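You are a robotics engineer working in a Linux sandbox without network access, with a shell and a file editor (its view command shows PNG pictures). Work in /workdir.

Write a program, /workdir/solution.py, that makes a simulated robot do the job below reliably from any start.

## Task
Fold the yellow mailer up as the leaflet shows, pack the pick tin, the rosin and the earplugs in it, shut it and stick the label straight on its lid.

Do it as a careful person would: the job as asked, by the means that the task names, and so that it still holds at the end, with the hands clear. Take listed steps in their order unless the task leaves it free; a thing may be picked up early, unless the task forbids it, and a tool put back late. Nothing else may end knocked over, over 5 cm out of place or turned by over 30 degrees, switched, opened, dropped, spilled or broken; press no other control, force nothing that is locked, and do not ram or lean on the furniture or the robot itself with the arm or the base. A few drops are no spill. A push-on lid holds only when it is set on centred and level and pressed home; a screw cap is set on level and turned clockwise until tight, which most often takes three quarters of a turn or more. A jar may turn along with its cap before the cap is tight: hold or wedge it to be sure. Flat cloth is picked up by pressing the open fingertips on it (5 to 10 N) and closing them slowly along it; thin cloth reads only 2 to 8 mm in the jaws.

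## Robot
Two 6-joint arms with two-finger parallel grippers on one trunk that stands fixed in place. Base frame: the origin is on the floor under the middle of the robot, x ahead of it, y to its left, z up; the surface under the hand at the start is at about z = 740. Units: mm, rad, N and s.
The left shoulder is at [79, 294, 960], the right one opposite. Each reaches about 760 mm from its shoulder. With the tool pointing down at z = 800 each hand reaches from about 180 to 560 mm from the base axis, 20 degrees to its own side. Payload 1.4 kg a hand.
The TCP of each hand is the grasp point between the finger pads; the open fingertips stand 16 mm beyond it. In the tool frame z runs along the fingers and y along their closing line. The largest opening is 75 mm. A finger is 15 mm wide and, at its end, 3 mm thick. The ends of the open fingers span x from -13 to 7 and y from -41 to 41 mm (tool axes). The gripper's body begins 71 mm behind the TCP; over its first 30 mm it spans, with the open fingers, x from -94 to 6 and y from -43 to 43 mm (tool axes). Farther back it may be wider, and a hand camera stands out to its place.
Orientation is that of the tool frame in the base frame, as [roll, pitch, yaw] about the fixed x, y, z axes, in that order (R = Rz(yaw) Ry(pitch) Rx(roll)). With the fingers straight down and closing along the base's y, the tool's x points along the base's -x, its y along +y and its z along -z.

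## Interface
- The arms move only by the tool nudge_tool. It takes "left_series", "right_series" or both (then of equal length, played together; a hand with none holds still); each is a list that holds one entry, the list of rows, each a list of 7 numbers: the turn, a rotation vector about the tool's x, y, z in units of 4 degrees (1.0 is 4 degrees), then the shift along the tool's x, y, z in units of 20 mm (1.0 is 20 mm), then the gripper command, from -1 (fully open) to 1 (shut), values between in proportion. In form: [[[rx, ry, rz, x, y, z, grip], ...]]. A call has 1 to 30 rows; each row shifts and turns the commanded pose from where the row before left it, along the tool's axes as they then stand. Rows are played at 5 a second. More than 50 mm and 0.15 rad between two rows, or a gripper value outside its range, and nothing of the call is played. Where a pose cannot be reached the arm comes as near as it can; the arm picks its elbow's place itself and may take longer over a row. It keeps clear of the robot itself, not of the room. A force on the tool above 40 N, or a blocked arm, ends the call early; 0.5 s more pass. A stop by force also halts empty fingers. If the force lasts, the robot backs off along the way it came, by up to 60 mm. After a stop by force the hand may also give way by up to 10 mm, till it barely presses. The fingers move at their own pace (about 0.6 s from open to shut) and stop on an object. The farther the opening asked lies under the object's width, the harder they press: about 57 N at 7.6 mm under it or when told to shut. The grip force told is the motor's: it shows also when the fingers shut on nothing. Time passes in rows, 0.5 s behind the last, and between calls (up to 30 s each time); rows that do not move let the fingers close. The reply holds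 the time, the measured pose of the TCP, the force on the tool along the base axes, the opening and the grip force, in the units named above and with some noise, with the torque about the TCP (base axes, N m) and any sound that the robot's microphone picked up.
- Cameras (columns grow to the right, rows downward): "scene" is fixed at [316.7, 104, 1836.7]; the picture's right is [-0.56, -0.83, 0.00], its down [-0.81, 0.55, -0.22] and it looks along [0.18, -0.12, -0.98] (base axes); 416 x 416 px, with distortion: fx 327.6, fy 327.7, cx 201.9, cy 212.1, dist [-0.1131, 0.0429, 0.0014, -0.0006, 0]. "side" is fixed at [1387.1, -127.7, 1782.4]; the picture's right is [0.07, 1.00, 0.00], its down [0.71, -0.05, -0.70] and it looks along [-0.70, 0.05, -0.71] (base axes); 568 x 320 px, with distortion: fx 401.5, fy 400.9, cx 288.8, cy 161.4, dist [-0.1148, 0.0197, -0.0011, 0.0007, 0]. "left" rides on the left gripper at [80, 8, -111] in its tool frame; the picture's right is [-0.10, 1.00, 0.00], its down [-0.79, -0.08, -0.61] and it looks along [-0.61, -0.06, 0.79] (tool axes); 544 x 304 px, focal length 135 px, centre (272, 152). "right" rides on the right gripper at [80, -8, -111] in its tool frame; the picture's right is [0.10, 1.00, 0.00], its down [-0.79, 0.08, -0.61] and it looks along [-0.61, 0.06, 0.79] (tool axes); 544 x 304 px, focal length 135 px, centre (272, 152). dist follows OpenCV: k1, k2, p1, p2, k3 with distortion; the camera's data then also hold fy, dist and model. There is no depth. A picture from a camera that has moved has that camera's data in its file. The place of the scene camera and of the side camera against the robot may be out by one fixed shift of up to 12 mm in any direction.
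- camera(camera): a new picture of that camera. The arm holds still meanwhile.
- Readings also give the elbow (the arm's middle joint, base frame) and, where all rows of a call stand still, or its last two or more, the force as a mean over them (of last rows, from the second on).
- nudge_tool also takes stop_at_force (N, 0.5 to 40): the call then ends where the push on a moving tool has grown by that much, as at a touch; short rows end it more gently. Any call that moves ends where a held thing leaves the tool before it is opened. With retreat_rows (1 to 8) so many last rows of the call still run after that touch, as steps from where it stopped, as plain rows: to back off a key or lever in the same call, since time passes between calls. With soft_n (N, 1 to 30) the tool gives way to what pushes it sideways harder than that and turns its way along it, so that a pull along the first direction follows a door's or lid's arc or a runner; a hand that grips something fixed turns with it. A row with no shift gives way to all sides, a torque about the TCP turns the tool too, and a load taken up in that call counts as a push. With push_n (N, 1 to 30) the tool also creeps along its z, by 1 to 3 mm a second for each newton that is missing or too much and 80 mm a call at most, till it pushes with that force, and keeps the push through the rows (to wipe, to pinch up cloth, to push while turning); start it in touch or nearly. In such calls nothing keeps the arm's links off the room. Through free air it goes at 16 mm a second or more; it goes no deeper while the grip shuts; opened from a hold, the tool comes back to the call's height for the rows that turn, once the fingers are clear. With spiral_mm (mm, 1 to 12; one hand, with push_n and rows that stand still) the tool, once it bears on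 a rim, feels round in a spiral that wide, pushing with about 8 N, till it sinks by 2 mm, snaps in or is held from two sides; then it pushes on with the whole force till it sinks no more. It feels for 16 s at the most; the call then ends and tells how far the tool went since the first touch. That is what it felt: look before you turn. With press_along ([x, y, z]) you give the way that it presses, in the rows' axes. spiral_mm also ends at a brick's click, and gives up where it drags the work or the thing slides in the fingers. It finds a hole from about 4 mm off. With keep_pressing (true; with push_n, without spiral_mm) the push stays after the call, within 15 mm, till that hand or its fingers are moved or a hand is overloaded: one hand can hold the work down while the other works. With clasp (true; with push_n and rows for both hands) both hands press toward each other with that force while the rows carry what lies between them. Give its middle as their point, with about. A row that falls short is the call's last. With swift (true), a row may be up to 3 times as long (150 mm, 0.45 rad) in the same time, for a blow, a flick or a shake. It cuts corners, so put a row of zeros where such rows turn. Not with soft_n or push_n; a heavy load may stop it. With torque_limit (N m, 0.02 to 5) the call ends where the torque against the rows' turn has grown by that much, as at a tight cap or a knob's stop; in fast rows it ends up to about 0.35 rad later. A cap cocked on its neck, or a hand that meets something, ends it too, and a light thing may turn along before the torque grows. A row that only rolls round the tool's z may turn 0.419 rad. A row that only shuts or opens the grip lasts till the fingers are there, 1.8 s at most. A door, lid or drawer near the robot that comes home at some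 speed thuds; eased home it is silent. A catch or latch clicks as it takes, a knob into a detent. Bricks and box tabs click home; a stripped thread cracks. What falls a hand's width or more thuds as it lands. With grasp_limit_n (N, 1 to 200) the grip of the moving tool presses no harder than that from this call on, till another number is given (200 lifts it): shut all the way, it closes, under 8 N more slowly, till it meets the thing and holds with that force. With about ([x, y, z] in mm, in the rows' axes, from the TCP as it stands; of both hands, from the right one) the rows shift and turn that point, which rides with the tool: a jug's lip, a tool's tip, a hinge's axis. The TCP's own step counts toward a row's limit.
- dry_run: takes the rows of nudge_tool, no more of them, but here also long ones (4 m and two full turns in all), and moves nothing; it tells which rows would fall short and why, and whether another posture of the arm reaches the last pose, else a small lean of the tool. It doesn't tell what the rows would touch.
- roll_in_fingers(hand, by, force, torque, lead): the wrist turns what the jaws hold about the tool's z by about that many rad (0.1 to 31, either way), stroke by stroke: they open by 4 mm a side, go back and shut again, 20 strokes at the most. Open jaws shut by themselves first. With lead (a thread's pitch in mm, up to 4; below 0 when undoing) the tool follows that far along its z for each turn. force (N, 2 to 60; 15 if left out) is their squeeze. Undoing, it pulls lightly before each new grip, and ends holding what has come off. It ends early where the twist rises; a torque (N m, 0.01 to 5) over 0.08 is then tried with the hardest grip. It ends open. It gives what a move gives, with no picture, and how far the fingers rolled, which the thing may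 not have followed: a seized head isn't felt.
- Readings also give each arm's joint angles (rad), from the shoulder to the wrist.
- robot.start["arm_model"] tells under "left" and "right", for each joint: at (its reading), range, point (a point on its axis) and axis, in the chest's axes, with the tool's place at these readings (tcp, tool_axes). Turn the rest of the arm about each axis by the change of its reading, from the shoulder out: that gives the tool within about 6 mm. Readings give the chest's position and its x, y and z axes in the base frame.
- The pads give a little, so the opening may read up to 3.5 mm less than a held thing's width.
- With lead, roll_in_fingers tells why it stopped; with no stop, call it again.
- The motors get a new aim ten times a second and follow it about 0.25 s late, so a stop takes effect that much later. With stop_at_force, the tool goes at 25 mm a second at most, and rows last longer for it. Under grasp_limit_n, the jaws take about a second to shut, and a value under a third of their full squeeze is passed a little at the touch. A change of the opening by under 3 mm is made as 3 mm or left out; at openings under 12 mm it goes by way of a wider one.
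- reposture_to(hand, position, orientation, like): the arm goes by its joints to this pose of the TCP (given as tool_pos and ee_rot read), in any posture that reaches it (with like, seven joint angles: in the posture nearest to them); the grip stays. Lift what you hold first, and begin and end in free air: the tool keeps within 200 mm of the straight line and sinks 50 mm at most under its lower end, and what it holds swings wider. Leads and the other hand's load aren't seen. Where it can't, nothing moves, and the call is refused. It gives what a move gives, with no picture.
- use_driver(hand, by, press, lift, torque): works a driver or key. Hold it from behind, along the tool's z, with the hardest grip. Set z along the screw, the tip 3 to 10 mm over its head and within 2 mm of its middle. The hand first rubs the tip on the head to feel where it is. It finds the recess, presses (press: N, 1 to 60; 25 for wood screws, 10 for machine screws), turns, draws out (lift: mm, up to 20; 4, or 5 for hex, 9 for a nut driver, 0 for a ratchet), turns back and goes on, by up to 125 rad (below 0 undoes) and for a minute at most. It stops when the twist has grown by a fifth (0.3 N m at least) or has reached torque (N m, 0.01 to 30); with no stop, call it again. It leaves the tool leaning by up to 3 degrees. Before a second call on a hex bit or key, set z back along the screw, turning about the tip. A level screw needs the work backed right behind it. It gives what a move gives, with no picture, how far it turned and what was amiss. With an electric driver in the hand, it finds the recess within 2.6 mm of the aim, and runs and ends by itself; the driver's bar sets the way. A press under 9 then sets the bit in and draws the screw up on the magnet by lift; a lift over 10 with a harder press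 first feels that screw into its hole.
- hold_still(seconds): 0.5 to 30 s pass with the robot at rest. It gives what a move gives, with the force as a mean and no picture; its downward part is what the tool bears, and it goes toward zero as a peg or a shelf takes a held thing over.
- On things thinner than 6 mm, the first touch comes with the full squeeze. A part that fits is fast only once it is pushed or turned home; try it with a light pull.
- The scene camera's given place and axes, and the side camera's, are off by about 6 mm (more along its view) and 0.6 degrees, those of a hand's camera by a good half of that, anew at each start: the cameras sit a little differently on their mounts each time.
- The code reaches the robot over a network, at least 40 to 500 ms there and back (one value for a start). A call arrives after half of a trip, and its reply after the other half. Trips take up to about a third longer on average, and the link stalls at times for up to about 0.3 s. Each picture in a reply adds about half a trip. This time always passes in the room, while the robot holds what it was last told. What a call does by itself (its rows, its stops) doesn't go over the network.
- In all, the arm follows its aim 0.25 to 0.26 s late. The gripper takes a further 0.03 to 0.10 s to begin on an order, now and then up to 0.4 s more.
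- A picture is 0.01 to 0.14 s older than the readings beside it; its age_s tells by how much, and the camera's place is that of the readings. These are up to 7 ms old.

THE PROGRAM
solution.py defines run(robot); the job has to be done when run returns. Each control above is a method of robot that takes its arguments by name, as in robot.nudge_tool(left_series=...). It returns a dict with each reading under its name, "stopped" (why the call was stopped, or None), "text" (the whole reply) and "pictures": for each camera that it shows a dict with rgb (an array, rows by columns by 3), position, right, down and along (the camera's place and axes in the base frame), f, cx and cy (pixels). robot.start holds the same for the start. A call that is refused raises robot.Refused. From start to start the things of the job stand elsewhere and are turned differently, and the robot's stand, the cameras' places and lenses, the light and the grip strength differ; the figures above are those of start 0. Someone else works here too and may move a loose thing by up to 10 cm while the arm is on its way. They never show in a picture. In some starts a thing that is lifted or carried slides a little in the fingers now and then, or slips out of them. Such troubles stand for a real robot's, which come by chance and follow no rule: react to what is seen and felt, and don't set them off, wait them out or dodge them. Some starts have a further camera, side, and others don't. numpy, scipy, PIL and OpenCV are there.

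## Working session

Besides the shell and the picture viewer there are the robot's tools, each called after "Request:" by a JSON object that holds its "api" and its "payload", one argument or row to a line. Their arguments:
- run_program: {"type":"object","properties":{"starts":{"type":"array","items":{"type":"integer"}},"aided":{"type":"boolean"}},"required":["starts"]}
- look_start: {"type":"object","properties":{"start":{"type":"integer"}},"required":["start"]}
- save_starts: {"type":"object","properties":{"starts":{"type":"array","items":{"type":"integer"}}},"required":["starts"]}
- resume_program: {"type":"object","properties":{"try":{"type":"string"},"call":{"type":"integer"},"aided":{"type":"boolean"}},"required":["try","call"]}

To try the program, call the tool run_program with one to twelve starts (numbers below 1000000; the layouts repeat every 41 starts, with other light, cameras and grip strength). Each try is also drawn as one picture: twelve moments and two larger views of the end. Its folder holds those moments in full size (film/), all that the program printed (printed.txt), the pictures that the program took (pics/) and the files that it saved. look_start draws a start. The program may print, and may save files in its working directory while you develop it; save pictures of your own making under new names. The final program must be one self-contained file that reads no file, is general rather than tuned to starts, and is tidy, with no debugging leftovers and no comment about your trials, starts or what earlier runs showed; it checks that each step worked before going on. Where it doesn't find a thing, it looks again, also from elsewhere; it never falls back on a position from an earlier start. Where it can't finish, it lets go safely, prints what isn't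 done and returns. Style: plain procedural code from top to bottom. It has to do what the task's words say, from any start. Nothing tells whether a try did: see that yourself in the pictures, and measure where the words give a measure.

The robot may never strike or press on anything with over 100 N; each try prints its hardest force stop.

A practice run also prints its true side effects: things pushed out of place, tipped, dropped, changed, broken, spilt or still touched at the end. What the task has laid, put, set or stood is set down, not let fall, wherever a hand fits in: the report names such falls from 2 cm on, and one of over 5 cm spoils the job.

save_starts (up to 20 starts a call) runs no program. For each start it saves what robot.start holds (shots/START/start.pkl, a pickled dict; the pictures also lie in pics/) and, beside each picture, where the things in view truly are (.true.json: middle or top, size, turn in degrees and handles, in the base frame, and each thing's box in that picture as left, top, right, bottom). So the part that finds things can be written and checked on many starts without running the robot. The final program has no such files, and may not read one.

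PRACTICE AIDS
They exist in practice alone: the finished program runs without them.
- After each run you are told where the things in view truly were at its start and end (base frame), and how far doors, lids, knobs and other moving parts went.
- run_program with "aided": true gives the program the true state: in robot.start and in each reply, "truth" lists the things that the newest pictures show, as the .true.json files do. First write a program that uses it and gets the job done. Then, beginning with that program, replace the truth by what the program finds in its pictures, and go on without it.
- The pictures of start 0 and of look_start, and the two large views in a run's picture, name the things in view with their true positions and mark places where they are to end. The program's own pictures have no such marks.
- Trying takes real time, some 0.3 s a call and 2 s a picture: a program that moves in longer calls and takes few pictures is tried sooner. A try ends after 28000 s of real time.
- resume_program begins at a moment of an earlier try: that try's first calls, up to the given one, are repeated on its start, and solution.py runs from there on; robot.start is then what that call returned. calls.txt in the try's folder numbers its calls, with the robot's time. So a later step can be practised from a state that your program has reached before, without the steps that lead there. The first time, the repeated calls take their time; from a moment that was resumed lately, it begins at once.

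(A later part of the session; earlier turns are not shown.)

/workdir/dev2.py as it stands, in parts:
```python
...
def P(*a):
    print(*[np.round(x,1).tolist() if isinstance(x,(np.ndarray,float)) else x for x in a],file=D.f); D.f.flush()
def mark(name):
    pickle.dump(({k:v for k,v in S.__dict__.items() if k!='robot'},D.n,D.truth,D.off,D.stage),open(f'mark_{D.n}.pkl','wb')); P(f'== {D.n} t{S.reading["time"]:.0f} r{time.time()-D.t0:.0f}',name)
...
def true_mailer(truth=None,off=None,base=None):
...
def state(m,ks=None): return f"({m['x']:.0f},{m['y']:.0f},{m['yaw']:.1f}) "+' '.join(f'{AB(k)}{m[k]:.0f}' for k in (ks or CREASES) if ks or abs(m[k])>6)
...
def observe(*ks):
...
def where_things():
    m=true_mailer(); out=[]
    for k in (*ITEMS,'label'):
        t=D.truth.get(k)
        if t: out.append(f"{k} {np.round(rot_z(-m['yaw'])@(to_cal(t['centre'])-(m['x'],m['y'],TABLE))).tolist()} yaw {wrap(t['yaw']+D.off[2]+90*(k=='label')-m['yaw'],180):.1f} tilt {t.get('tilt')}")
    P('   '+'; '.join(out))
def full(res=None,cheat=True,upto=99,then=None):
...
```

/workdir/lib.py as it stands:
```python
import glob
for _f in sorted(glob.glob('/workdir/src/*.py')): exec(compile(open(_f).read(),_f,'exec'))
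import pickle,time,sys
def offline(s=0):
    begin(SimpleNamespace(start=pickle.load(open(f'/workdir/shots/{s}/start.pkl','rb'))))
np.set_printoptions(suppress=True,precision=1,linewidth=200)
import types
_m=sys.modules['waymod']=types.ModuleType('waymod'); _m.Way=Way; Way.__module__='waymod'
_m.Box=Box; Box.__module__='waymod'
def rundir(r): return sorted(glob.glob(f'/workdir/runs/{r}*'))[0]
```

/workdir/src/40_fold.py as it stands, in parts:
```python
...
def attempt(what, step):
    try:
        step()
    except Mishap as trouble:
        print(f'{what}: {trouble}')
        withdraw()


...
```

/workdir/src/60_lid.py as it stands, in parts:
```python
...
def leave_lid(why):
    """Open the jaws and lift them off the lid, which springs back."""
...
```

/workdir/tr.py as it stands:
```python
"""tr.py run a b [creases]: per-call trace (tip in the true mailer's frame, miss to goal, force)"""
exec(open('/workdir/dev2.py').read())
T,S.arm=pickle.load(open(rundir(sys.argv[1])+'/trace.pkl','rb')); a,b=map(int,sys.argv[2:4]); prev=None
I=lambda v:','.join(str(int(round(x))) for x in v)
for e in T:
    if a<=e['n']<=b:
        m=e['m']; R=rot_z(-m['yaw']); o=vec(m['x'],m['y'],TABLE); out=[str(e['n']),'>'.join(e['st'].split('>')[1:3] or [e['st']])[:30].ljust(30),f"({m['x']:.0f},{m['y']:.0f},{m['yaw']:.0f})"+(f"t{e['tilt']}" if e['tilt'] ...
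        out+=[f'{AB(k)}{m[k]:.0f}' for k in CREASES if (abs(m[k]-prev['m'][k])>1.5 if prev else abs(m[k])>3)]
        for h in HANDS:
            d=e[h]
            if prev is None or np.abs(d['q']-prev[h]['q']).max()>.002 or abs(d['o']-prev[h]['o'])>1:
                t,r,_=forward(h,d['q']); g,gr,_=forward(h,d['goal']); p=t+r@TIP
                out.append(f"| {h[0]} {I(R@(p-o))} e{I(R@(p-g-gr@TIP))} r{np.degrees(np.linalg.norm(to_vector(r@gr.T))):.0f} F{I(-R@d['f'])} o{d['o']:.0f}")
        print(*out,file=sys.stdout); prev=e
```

```bash
cd /workdir; cat runs/104_start148/out.txt | cut -c1-200; python tr.py 104 666 695 | cut -c1-150
```

```text
resumed 101_start148 650
   glance left (397,10,2.1) lid9 true (395,9,2.9) lid13 tuck91
   glance right (403,11,1.7) lid8 true (394,10,1.9) lid8 tuck119
      -> (397,11,1.7) lid8 tuck117
   glance right (402,11,2.0) lid69 true (392,10,2.9) lid66 tuck121
      -> (397,11,2.0) lid69 tuck115
   T (392,10,2.9) front89 back91 lid91 tuck88 LFE90 LBE90 LW92 LO90 LR86 LI94 RFE90 RBE90 RW94 RO90 RR84 RI96  | 0.8 x+6 lid-6 tuck+8 RFE-7 RR+6
   rosin [9.0, 37.0, 11.0] yaw -1.0 tilt 0; earplugs [4.0, -20.0, 28.0] yaw -2.0 tilt 0; pick tin [9.0, -27.0, 11.0] yaw -1.0 tilt 0; label [-93.0, -419.0, 75.0] yaw -2.0 tilt 0
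end call 696 t 1366 real 125 cpu 5
667 shut_lid:130>hand_tuck_over:77 (395,9,3)t2z4 front90 back91 lid13 tuck91 LFE90 LBE90 LW92 LO90 LR86 LI94 RFE90 RBE90 RW94 RO90 RR84 RI96 | l 25,3,
668 shut_lid:130>hand_tuck_over:78 (395,9,3)t2z4 | l 30,3,190 e0,1,-3 r0 F0,0,-1 o75
669 shut_lid:130>hand_tuck_over:79 (395,9,3)t2z4 | l 30,0,192 e0,-2,-1 r0 F-1,0,0 o75 | r -18,-60,181 e-2,1,4 r1 F2,1,-6 o2
670 shut_lid:130>hand_tuck_over:80 (395,9,3)t2z4 | l 23,1,188 e1,-1,4 r1 F-1,1,-5 o55 | r -18,-60,180 e-2,1,3 r1 F1,1,-4 o3
672 shut_lid:130>hand_tuck_over:82 (394,10,2) lid6 tuck97 RW98 | l 25,3,186 e2,2,2 r1 F0,0,-3 o55 | r -8,-62,184 e-3,1,4 r2 F3,1,-3 o17
673 shut_lid:130>hand_tuck_over:84 (394,10,2) RW94 | l 26,3,186 e3,2,1 r1 F0,-1,-3 o55 | r -39,-121,172 e-2,1,-1 r0 F-2,0,1 o18
674 shut_lid:130>hand_tuck_over:85 (394,10,2) | l 25,3,185 e2,2,1 r1 F0,0,-2 o55 | r -5,-215,159 e0,0,-1 r0 F1,0,1 o75
675 shut_lid:131>fold_tuck:93      (394,10,2) tuck103 | l 24,6,179 e1,5,-3 r1 F1,-1,-4 o55 | r -5,-215,160 e0,0,0 r0 F0,0,1 o75
676 shut_lid:131>fold_tuck:93      (394,10,2) tuck114 | l 24,8,167 e-1,6,-11 r2 F1,-1,-3 o55
677 shut_lid:131>fold_tuck:93      (394,10,2) tuck119 | l 24,7,163 e0,6,-10 r2 F0,0,-4 o50
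679 shut_lid:132>swing_lid:104     (393,11,3) lid15 tuck122 | l 10,6,155 e5,5,-4 r2 F-3,0,-4 o50
680 shut_lid:132>swing_lid:104     (393,11,3) lid23 | l 0,6,148 e7,5,3 r2 F-2,0,-4 o50
681 shut_lid:132>swing_lid:104     (391,11,3) lid34 tuck124 | l -9,5,132 e4,4,3 r2 F0,-1,-4 o50
682 shut_lid:132>swing_lid:104     (391,11,3) lid51 | l -18,3,109 e3,2,3 r1 F1,0,-5 o50 | r -5,-216,161 e1,0,1 r0 F0,-1,1 o75
683 shut_lid:132>swing_lid:108     (391,11,3) lid60 tuck123 | l -22,3,99 e1,1,0 r1 F-1,-1,-5 o50
684 shut_lid:132>swing_lid:108     (392,10,3) lid66 tuck121 | l -25,4,92 e-1,2,-1 r1 F-1,1,-4 o50
685 shut_lid:132>swing_lid:108     (392,10,3)
687 shut_lid:133                   (392,10,3) tuck106 | l -32,4,100 e9,1,1 r2 F0,0,-3 o74 | r -6,-215,162 e1,0,2 r0 F0,0,1 o75
689 shut_lid:136                   (392,10,3) lid91 tuck88 | l -46,5,73 e-1,2,-4 r1 F0,0,-13 o74 | r -5,-215,162 e2,0,2 r1 F0,0,1 o75
690 shut_lid:138                   (392,10,3) | l -47,4,73 e-2,1,-4 r0 F1,0,-13 o74 | r -5,-214,163 e2,1,3 r1 F0,0,1 o75
691 shut_lid:139                   (392,10,3) | l -8,2,137 e0,0,0 r0 F2,0,2 o74
692 attempt:82><lambda             (392,10,3) | l 14,215,160 e-1,0,0 r0 F0,0,0 o74
693 attempt:82><lambda             (392,10,3) | r -6,-215,162 e0,0,2 r0 F2,1,2 o75
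```

```bash
cd /workdir; cat > solution.py <<'E'
exec(open('/workdir/dev2.py').read())
_glance=glance
def glance(hand,*ch):
    _glance(hand,*ch)
    S.mailer['x']+=DX[hand]
    m=true_mailer(); P('   glance',hand,state(S.mailer,['lid']),'true',state(m,['lid','tuck']))
_check=check_tuck
def check_tuck(least):
    try: _check(least)
    finally: P('      ->',state(S.mailer,['lid','tuck']))
_move=move
def move(hand,*ways,**k):
    if len(ways)==14:
        for i in (0,4,7,10): _move(hand,*ways[i:{0:4,4:7,7:10,10:14}[i]],**{**k,'rest':int(i==10)})
        if DX['left']: leave_lid('test')
    else: _move(hand,*ways,**k)
DX=dict(left=-12,right=-12)
def then():
    attempt('lid',shut_lid); observe('lid'); DX.update(left=0,right=0); mark('second')
    attempt('lid',shut_lid); observe('lid'); where_things()
run=full(cheat=False,res=[('101_start148',650)],then=then)
E
```

```text
(no output)
```

Request:
{"api": "resume_program", "payload": {
  "try": "101_start148",
  "call": 650,
  "aided": true
}}

```text
start 148: the program ran to its end; ended at 1425 s after 84 calls; force stops 0; side effects: none; picture: runs/105_start148/film.png
truly, at the start (base frame, mm): yellow mailer middle [334.0, 12.0, 741.0], turned -72.0 degrees; pick tin middle [254.0, 331.0, 748.0], turned -79.0 degrees; yellow mailer inside top [337.0, 14.0, 743.0], turned -72.0 degrees; rosin middle [505.0, 393.0, 748.0], turned 156.0 degrees; earplugs middle [370.0, 334.0, 748.0], turned -104.0 degrees; label middle [342.0, -406.0, 815.0], turned -87.0 degrees; yellow mailer front wall middle [243.0, -18.0, 741.0], turned to 0.0 degrees (shut 90.0, open 0.0); yellow mailer right front ear middle [284.0, -138.0, 741.0], turned to -0.0 degrees (shut 90.0, open 0.0); yellow mailer right outer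 wall middle [378.0, -121.0, 741.0], turned to -0.0 degrees (shut 90.0, open 0.0); yellow mailer right wall top middle [391.0, -159.0, 741.0], turned to 0.0 degrees (shut 90.0, open 0.0); yellow mailer left front ear middle [204.0, 102.0, 741.0], turned to -0.0 degrees (shut 90.0, open 0.0); yellow mailer back wall middle [425.0, 43.0, 741.0], turned to -0.0 degrees (shut 90.0, open 0.0); yellow mailer right back ear middle [463.0, -78.0, 741.0], turned to 0.0 degrees (shut 90.0, open 0.0); yellow mailer left inner wall middle [264.0, 222.0, 741.0], turned to 0.0 degrees (shut 90.0, open 0.0); yellow mailer left outer wall middle [289.0, 146.0, 741.0], turned to -0.0 degrees (shut 90.0, open 0.0); yellow mailer right inner wall middle [403.0, -197.0, 741.0], turned to 0.0 degrees (shut 90.0, open 0.0)
truly, at the end (base frame, mm): yellow mailer middle [461.0, 0.0, 741.0], turned -89.0 degrees; pick tin middle [468.0, -23.0, 751.0], turned 1.0 degrees; yellow mailer inside top [465.0, 0.0, 743.0], turned -89.0 degrees; rosin middle [469.0, 41.0, 751.0], turned 180.0 degrees; earplugs middle [464.0, -16.0, 768.0], turned -179.0 degrees; label middle [342.0, -406.0, 815.0], turned -87.0 degrees; yellow mailer right lid wing middle [463.0, -90.0, 842.0], turned to 94.1 degrees (shut 90.0, open 0.0); yellow mailer left lid wing middle [462.0, 91.0, 842.0], turned to 92.0 degrees (shut 90.0, open 0.0); yellow mailer right wall top middle [462.0, -100.0, 816.0], turned to 83.7 degrees (shut 90.0, open 0.0); yellow mailer left wall top middle [461.0, 100.0, 816.0], turned to 85.7 degrees (shut 90.0, open 0.0); yellow mailer right outer wall middle [462.0, -103.0, 779.0], turned to 89.7 degrees (shut 90.0, open 0.0); yellow mailer left outer wall middle [460.0, 104.0, 779.0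], turned to 89.6 degrees (shut 90.0, open 0.0); yellow mailer right inner wall middle [462.0, -96.0, 780.0], turned to 95.7 degrees (shut 90.0, open 0.0); yellow mailer left inner wall middle [461.0, 96.0, 780.0], turned to 93.8 degrees (shut 90.0, open 0.0); yellow mailer tuck flap middle [414.0, 0.0, 897.0], turned to 62.5 degrees (shut 90.0, open 0.0); yellow mailer lid middle [484.0, 0.0, 860.0], turned to 39.1 degrees (shut 90.0, open 0.0)
truly, parts that move: yellow mailer front wall turns from 90 (shut) to 0 (open) degrees: 0 at the start, 0 to 89.5 on the way, 89.5 at the end; yellow mailer right front ear turns from 90 (shut) to 0 (open) degrees: -0 at the start, -0 to -0 on the way, -0 at the end; yellow mailer right outer wall turns from 90 (shut) to 0 (open) degrees: -0 at the start, -0 to 89.7 on the way, 89.7 at the end; yellow mailer right wall top turns from 90 (shut) to 0 (open) degrees: 0 at the start, 0 to 83.9 on the way, 83.7 at the end; yellow mailer left front ear turns from 90 (shut) to 0 (open) degrees: -0 at the start, -0 to -0 on the way, -0 at the end; yellow mailer back wall turns from 90 (shut) to 0 (open) degrees: -0 at the start, -0 to 91 on the way, 90.3 at the end; yellow mailer right back ear turns from 90 (shut) to 0 (open) degrees: 0 at the start, 0 to 0 on the way, 0 at the end; yellow mailer left inner wall turns from 90 (shut) to 0 (open) degrees: 0 at the start, 0 to 93.8 on the way, 93.8 at the end
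lid: test
lid: the tuck flap has slipped
```

```bash
cd /workdir; cat runs/105_start148/out.txt | cut -c1-200; python tr.py 105 666 760 | cut -c1-130
```

```text
resumed 101_start148 650
   glance left (384,9,2.6) lid9 true (395,8,2.9) lid14 tuck90
   glance right (391,9,1.9) lid8 true (394,10,1.9) lid12 tuck110
      -> (384,9,1.9) lid8 tuck115
   glance right (390,10,2.1) lid7 true (394,10,1.9) lid13 tuck114
      -> (384,10,2.1) lid7 tuck119
  MSG lid: test
   T (395,10,1.9) front90 back91 lid39 tuck66 LFE90 LBE90 LW92 LO90 LR86 LI94 RFE90 RBE90 RW94 RO90 RR84 RI96  | 0.7 x+6 tuck-11 RFE-7 RR+6
== 694 t1358 r100 second
   T (395,10,1.9) front90 back91 lid39 tuck66 LFE90 LBE90 LW92 LO90 LR86 LI94 RFE90 RBE90 RW94 RO90 RR84 RI96  | 0.7 x+6 RFE-7 RR+6
   glance left (443,2,-0.2) lid14 true (438,-0,-0.1) lid43 tuck67
   glance right (458,-14,3.0) lid62 true (454,-11,-1.1) lid58 tuck62
      -> (450,-14,3.0) lid28 tuck55
  MSG lid: the tuck flap has slipped
   T (454,-11,-1.1) front90 back90 lid39 tuck62 LFE90 LBE90 LW92 LO90 LR86 LI94 RFE90 RBE90 RW94 RO90 RR84 RI96  | 0.7 x+10 y-3 yaw-2 tuck-8 RFE-7 RR+6
   rosin [9.0, 41.0, 11.0] yaw -1.0 tilt 0; earplugs [3.0, -16.0, 28.0] yaw 0.0 tilt 0; pick tin [7.0, -23.0, 11.0] yaw 0.0 tilt 0; label [-126.0, -404.0, 75.0] yaw 2.0 tilt 0
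end call 734 t 1424 real 191 cpu 16
667 shut_lid:130>hand_tuck_over:77 (395,8,3)t2z4 front90 back91 lid14 tuck90 LFE90 LBE90 LW92 LO90 LR86 LI94 RFE90 RBE90 RW94 RO90
668 shut_lid:130>hand_tuck_over:78 (395,8,3)t2z4 | l 17,3,190 e-1,1,-3 r0 F1,0,-2 o75
669 shut_lid:130>hand_tuck_over:79 (395,8,3)t2z4 | l 18,1,191 e0,-1,-2 r0 F-2,1,0 o75
670 shut_lid:130>hand_tuck_over:80 (395,8,3)t2z4 | l 11,5,184 e1,2,-1 r0 F-2,1,-4 o55 | r -18,-59,180 e-3,1,3 r2 F1,1,-5 o3
672 shut_lid:130>hand_tuck_over:82 (394,10,2) lid10 tuck94 | l 13,4,183 e2,3,-1 r1 F-1,0,-3 o55 | r -18,-62,181 e-2,2,2 r1 F2,0,-2
673 shut_lid:130>hand_tuck_over:84 (394,10,2) | l 12,3,183 e2,2,-1 r1 F-2,0,-3 o55 | r -51,-121,172 e-3,1,0 r0 F-1,-1,2 o18
674 shut_lid:130>hand_tuck_over:85 (394,10,2) | l 12,3,183 e2,3,-2 r1 F-2,0,-3 o55 | r -19,-217,157 e-2,0,-3 r1 F-1,0,-1 o74
675 shut_lid:131>fold_tuck:93      (394,10,2) tuck99 | l 13,5,178 e2,5,-4 r1 F0,0,-4 o55 | r -20,-216,157 e-3,0,-3 r1 F-1,-1,-2 o7
676 shut_lid:131>fold_tuck:93      (394,10,2) tuck106 | l 14,6,171 e2,5,-7 r2 F0,0,-5 o55 | r -21,-217,156 e-4,-1,-4 r1 F0,-1,0 o7
677 shut_lid:131>fold_tuck:93      (394,10,2) lid12 tuck110 | l 14,5,167 e2,4,-6 r2 F0,0,-4 o50
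679 shut_lid:131>fold_tuck:93      (394,10,2) tuck114 | l 14,5,164 e3,5,-7 r2 F2,-1,-3 o47 | r -21,-216,156 e-4,0,-4 r1 F-1,0,-1 o
681 shut_lid:132>swing_lid:104     (394,10,2) lid21 | l 2,5,158 e7,4,-1 r2 F-4,1,-2 o48
682 shut_lid:132>swing_lid:104     (394,10,2) lid35 tuck108 | l -16,5,146 e3,4,1 r1 F-1,0,-4 o48
683 shut_lid:132>swing_lid:104     (394,10,2) lid51 tuck98 | l -33,5,127 e-4,4,-2 r1 F0,0,-3 o48
684 shut_lid:132>swing_lid:104     (394,10,2) lid73 tuck83 | l -47,6,94 e-10,5,-12 r3 F-1,1,-3 o48 | r -22,-217,156 e-5,-1,-4 r1 F
685 shut_lid:132>swing_lid:104     (395,10,2) lid70 tuck77 | l -49,8,90 e-2,2,-4 r1 F0,0,-2 o75
686 shut_lid:132>swing_lid:104     (395,10,2) lid39 tuck66 | l -49,9,192 e0,1,2 r1 F2,-1,2 o75
687 withdraw:73                    (395,10,2) | l -49,9,193 e0,0,1 r0 F0,0,1 o75
688 withdraw:77                    (395,10,2) | l -59,35,236 e1,1,1 r0 F0,0,1 o75
689 withdraw:73                    (395,10,2)
690 attempt:82><lambda             (395,10,2) | l -4,215,159 e-1,1,-1 r0 F1,0,0 o75 | r -23,-217,155 e-1,0,-1 r0 F0,1,-1 o74
691 attempt:82><lambda             (395,10,2) | l -4,216,159 e0,1,-1 r0 F2,0,1 o75 | r -18,-216,160 e0,-1,0 r0 F1,0,1 o74
695 shut_lid:128>observe:30        (395,10,2) | l 13,217,158 e-1,2,-2 r0 F2,0,1 o75
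696 shut_lid:128>observe:30        (395,10,2) | l 13,217,157 e-1,2,-3 r1 F1,0,0 o75 | r 0,-213,160 e1,1,0 r0 F3,0,0 o74
700 shut_lid:130>hand_tuck_over:73 (395,10,2) | l 13,218,158 e0,2,-2 r0 F1,-1,1 o75 | r -68,-111,145 e-1,2,-1 r1 F-1,-1,0 o32
701 shut_lid:130>hand_tuck_over:73 (395,10,2) | r -63,-99,147 e1,2,0 r0 F1,0,-1 o32
702 shut_lid:130>hand_tuck_over:73 (395,10,2) | r -64,-101,147 e0,0,0 r0 F-1,0,1 o32
703 shut_lid:130>hand_tuck_over:73 (396,12,2) RW98 | r -57,-65,150 e0,1,1 r0 F1,1,-1 o32
704 shut_lid:130>hand_tuck_over:73 (406,3,2)t5z9 lid48 tuck60 RW94 | l 4,225,159 e0,2,-1 r0 F2,0,0 o75 | r -69,-53,152 e-2,2,2 r1 
705 shut_lid:130>hand_tuck_over:74 (408,4,2)t5z9 | r -68,-55,152 e-5,2,-1 r1 F3,1,-3 o2
706 shut_lid:130>hand_tuck_over:74 (415,3,2)t5z9 | r -68,-54,153 e-4,2,-3 r1 F1,-1,-2 o2
707 shut_lid:130>hand_tuck_over:74 (421,0,1)t5z9 | r -66,-54,154 e-3,0,-5 r2 F1,0,-3 o2
708 shut_lid:130>hand_tuck_over:74 (426,1,1)t5z9 lid46 tuck63 | r -64,-54,156 e-2,0,-6 r2 F1,1,-1 o2
709 shut_lid:130>hand_tuck_over:74 (432,0,1)t5z9 | r -63,-54,158 e-1,0,-7 r2 F1,0,-2 o2
710 shut_lid:130>hand_tuck_over:74 (438,-0,-0)t4z9 | r -61,-55,158 e-1,-1,-8 r2 F2,0,-1 o2
711 shut_lid:130>hand_tuck_over:74 (438,-0,-0)t4z8 | l -36,229,158 e0,2,-2 r0 F2,1,0 o75 | r -60,-54,159 e0,0,-8 r2 F2,1,-3 o2
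712 shut_lid:130>hand_tuck_over:74 (438,-0,-0)t4z8
714 shut_lid:130>hand_tuck_over:77 (439,-0,-0)t4z8 | l 5,6,207 e0,2,2 r0 F2,-1,0 o75 | r -60,-55,159 e0,-1,-8 r2 F3,0,-2 o2
715 shut_lid:130>hand_tuck_over:78 (439,-0,-0)t4z8 | l 14,6,180 e0,3,-3 r1 F1,0,-1 o75 | r -59,-55,159 e1,-1,-8 r2 F1,0,-2 o2
716 shut_lid:130>hand_tuck_over:79 (439,-0,-0)t4z8 | l 13,4,180 e-1,1,-2 r0 F-2,0,0 o75
717 shut_lid:130>hand_tuck_over:80 (448,-3,-1)t5z9 lid46 tuck63 | l 3,7,172 e5,1,-3 r1 F-2,1,-3 o55 | r -64,-53,157 e4,0,-10 r3 F1
719 shut_lid:130>hand_tuck_over:82 (459,1,2) lid39 | l -8,7,169 e5,4,-5 r1 F-2,1,-2 o55 | r -45,-59,165 e-2,1,-4 r2 F2,0,0 o18
720 shut_lid:130>hand_tuck_over:84 (453,-11,-1) lid41 tuck62 | l -3,19,169 e5,5,-6 r2 F-1,0,-2 o55 | r -68,-109,159 e-2,1,-1 r1 F-
721 shut_lid:130>hand_tuck_over:85 (453,-11,-1) | l -3,19,168 e5,5,-7 r2 F-2,0,-1 o55 | r -20,-203,159 e0,0,-1 r0 F2,0,2 o75
722 shut_lid:131>fold_tuck:93      (453,-11,-1) lid47 | l -5,24,160 e2,10,-13 r3 F1,0,-2 o55
723 shut_lid:131>fold_tuck:93      (453,-11,-1) lid55 | l -8,25,149 e-3,11,-19 r3 F2,1,-2 o55
724 shut_lid:131>fold_tuck:93      (454,-11,-1) lid58 | l -11,25,143 e-4,11,-20 r4 F0,0,-3 o50
726 shut_lid:131>fold_tuck:96      (454,-11,-1) lid55 | l -10,25,142 e1,0,-1 r0 F1,0,-2 o75 | r -21,-202,159 e-1,1,-1 r0 F2,1,1 o7
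727 shut_lid:131>fold_tuck:96      (454,-11,-1) lid39 | l -11,26,243 e-1,0,1 r0 F5,-2,2 o75 | r -21,-202,159 e0,1,-1 r0 F2,1,1 o75
728 withdraw:73                    (454,-11,-1) | l -10,26,244 e1,1,1 r0 F2,-1,1 o75 | r -21,-202,159 e0,1,-1 r0 F2,1,1 o75
729 withdraw:73                    (454,-11,-1)
730 attempt:82><lambda             (454,-11,-1) | l -29,211,160 e-1,0,0 r0 F-2,-1,0 o75 | r -20,-202,160 e1,0,1 r0 F2,1,0 o75
731 attempt:82><lambda             (454,-11,-1) | r -21,-218,159 e-1,1,-1 r0 F-2,-1,0 o75
```

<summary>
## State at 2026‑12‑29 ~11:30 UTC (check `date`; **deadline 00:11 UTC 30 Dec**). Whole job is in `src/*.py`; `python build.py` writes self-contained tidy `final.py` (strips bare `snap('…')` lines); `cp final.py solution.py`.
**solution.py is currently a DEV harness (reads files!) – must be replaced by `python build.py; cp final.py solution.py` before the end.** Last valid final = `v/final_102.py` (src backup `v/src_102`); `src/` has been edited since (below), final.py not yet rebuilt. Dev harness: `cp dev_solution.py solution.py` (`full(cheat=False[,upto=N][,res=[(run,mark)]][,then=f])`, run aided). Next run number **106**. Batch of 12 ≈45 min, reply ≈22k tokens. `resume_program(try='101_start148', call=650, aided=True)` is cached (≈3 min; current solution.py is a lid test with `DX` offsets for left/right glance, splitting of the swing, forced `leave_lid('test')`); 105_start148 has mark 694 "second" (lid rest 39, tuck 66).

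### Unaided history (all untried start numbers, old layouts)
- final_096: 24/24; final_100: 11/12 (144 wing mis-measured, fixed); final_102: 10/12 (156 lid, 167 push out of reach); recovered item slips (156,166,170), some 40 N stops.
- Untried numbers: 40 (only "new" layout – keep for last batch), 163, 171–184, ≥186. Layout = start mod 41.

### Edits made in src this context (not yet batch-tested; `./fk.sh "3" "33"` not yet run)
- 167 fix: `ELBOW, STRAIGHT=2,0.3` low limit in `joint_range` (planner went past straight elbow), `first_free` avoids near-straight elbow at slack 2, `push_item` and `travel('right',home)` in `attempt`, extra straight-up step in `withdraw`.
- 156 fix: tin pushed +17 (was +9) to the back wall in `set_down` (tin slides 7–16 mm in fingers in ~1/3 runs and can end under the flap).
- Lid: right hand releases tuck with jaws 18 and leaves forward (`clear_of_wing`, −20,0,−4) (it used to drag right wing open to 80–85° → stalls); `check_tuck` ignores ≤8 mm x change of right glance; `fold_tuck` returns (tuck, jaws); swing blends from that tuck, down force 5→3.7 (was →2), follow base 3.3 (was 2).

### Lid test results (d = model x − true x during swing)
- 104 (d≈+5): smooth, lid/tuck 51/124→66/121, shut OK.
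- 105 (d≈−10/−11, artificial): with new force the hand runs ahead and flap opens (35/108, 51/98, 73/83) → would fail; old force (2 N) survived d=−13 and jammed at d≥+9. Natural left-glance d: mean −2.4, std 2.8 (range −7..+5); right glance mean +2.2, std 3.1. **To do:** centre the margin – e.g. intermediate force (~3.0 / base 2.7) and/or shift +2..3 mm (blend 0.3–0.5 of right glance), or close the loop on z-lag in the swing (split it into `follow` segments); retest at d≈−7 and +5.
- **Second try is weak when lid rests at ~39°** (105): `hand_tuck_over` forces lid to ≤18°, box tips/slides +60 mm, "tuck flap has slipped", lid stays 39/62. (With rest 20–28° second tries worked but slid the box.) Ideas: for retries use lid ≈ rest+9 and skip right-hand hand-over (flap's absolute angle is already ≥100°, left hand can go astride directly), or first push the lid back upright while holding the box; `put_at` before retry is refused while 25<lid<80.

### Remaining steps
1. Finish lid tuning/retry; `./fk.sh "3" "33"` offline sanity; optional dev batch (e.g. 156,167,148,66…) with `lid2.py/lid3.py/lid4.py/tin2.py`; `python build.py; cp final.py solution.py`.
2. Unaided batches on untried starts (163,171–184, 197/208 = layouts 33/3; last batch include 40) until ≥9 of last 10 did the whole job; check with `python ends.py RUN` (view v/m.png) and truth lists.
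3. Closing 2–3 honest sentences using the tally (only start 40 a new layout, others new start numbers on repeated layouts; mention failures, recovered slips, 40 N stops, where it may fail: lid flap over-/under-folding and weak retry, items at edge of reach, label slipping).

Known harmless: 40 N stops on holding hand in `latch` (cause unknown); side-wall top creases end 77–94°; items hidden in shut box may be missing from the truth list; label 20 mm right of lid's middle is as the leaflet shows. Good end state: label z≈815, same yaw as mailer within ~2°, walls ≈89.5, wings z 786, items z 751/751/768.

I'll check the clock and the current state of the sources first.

```bash
cd /workdir; ls; ls src; wc -l src/*.py; cat solution.py
```

```text
__pycache__
a.txt
b.txt
build.py
cal1.pkl
cal1.py
cal2.py
cal3.py
cam.py
chk.py
dev.py
dev2.py
dev_solution.py
devlib.py
e.py
earstat.py
ed.py
ends.py
fake.py
fake2.py
final.py
fit0.py
fk.sh
geo.py
hv.py
inbox.py
kin.py
lag.py
lib.py
lid2.py
lid3.py
lid4.py
lidst.py
maps.py
mont.py
o.sh
o2.py
ov.py
pics
reach.py
res.py
rims.py
runs
shots
show.py
sim.py
solution.py
src
st.py
start0
svtest.py
sy.py
t.py
t1.py
t2.py
tin.py
tin2.py
tk.py
tk2.py
tkv.py
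top.py
tr.py
truth.py
ttest.py
v
w144.py
w156.py
wtest.py
zoom.py
10_motion.py
20_vision.py
25_paths.py
30_survey.py
35_things.py
38_observe.py
40_fold.py
50_pack.py
60_lid.py
70_label.py
90_run.py
  356 src/10_motion.py
  425 src/20_vision.py
  132 src/25_paths.py
   67 src/30_survey.py
  113 src/35_things.py
   81 src/38_observe.py
  445 src/40_fold.py
  179 src/50_pack.py
  140 src/60_lid.py
   79 src/70_label.py
   85 src/90_run.py
 2102 total
exec(open('/workdir/dev2.py').read())
_glance=glance
def glance(hand,*ch):
    _glance(hand,*ch)
    S.mailer['x']+=DX[hand]
    m=true_mailer(); P('   glance',hand,state(S.mailer,['lid']),'true',state(m,['lid','tuck']))
_check=check_tuck
def check_tuck(least):
    try: _check(least)
    finally: P('      ->',state(S.mailer,['lid','tuck']))
_move=move
def move(hand,*ways,**k):
    if len(ways)==14:
        for i in (0,4,7,10): _move(hand,*ways[i:{0:4,4:7,7:10,10:14}[i]],**{**k,'rest':int(i==10)})
        if DX['left']: leave_lid('test')
    else: _move(hand,*ways,**k)
DX=dict(left=-12,right=-12)
def then():
    attempt('lid',shut_lid); observe('lid'); DX.update(left=0,right=0); mark('second')
    attempt('lid',shut_lid); observe('lid'); where_things()
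run=full(cheat=False,res=[('101_start148',650)],then=then)
```

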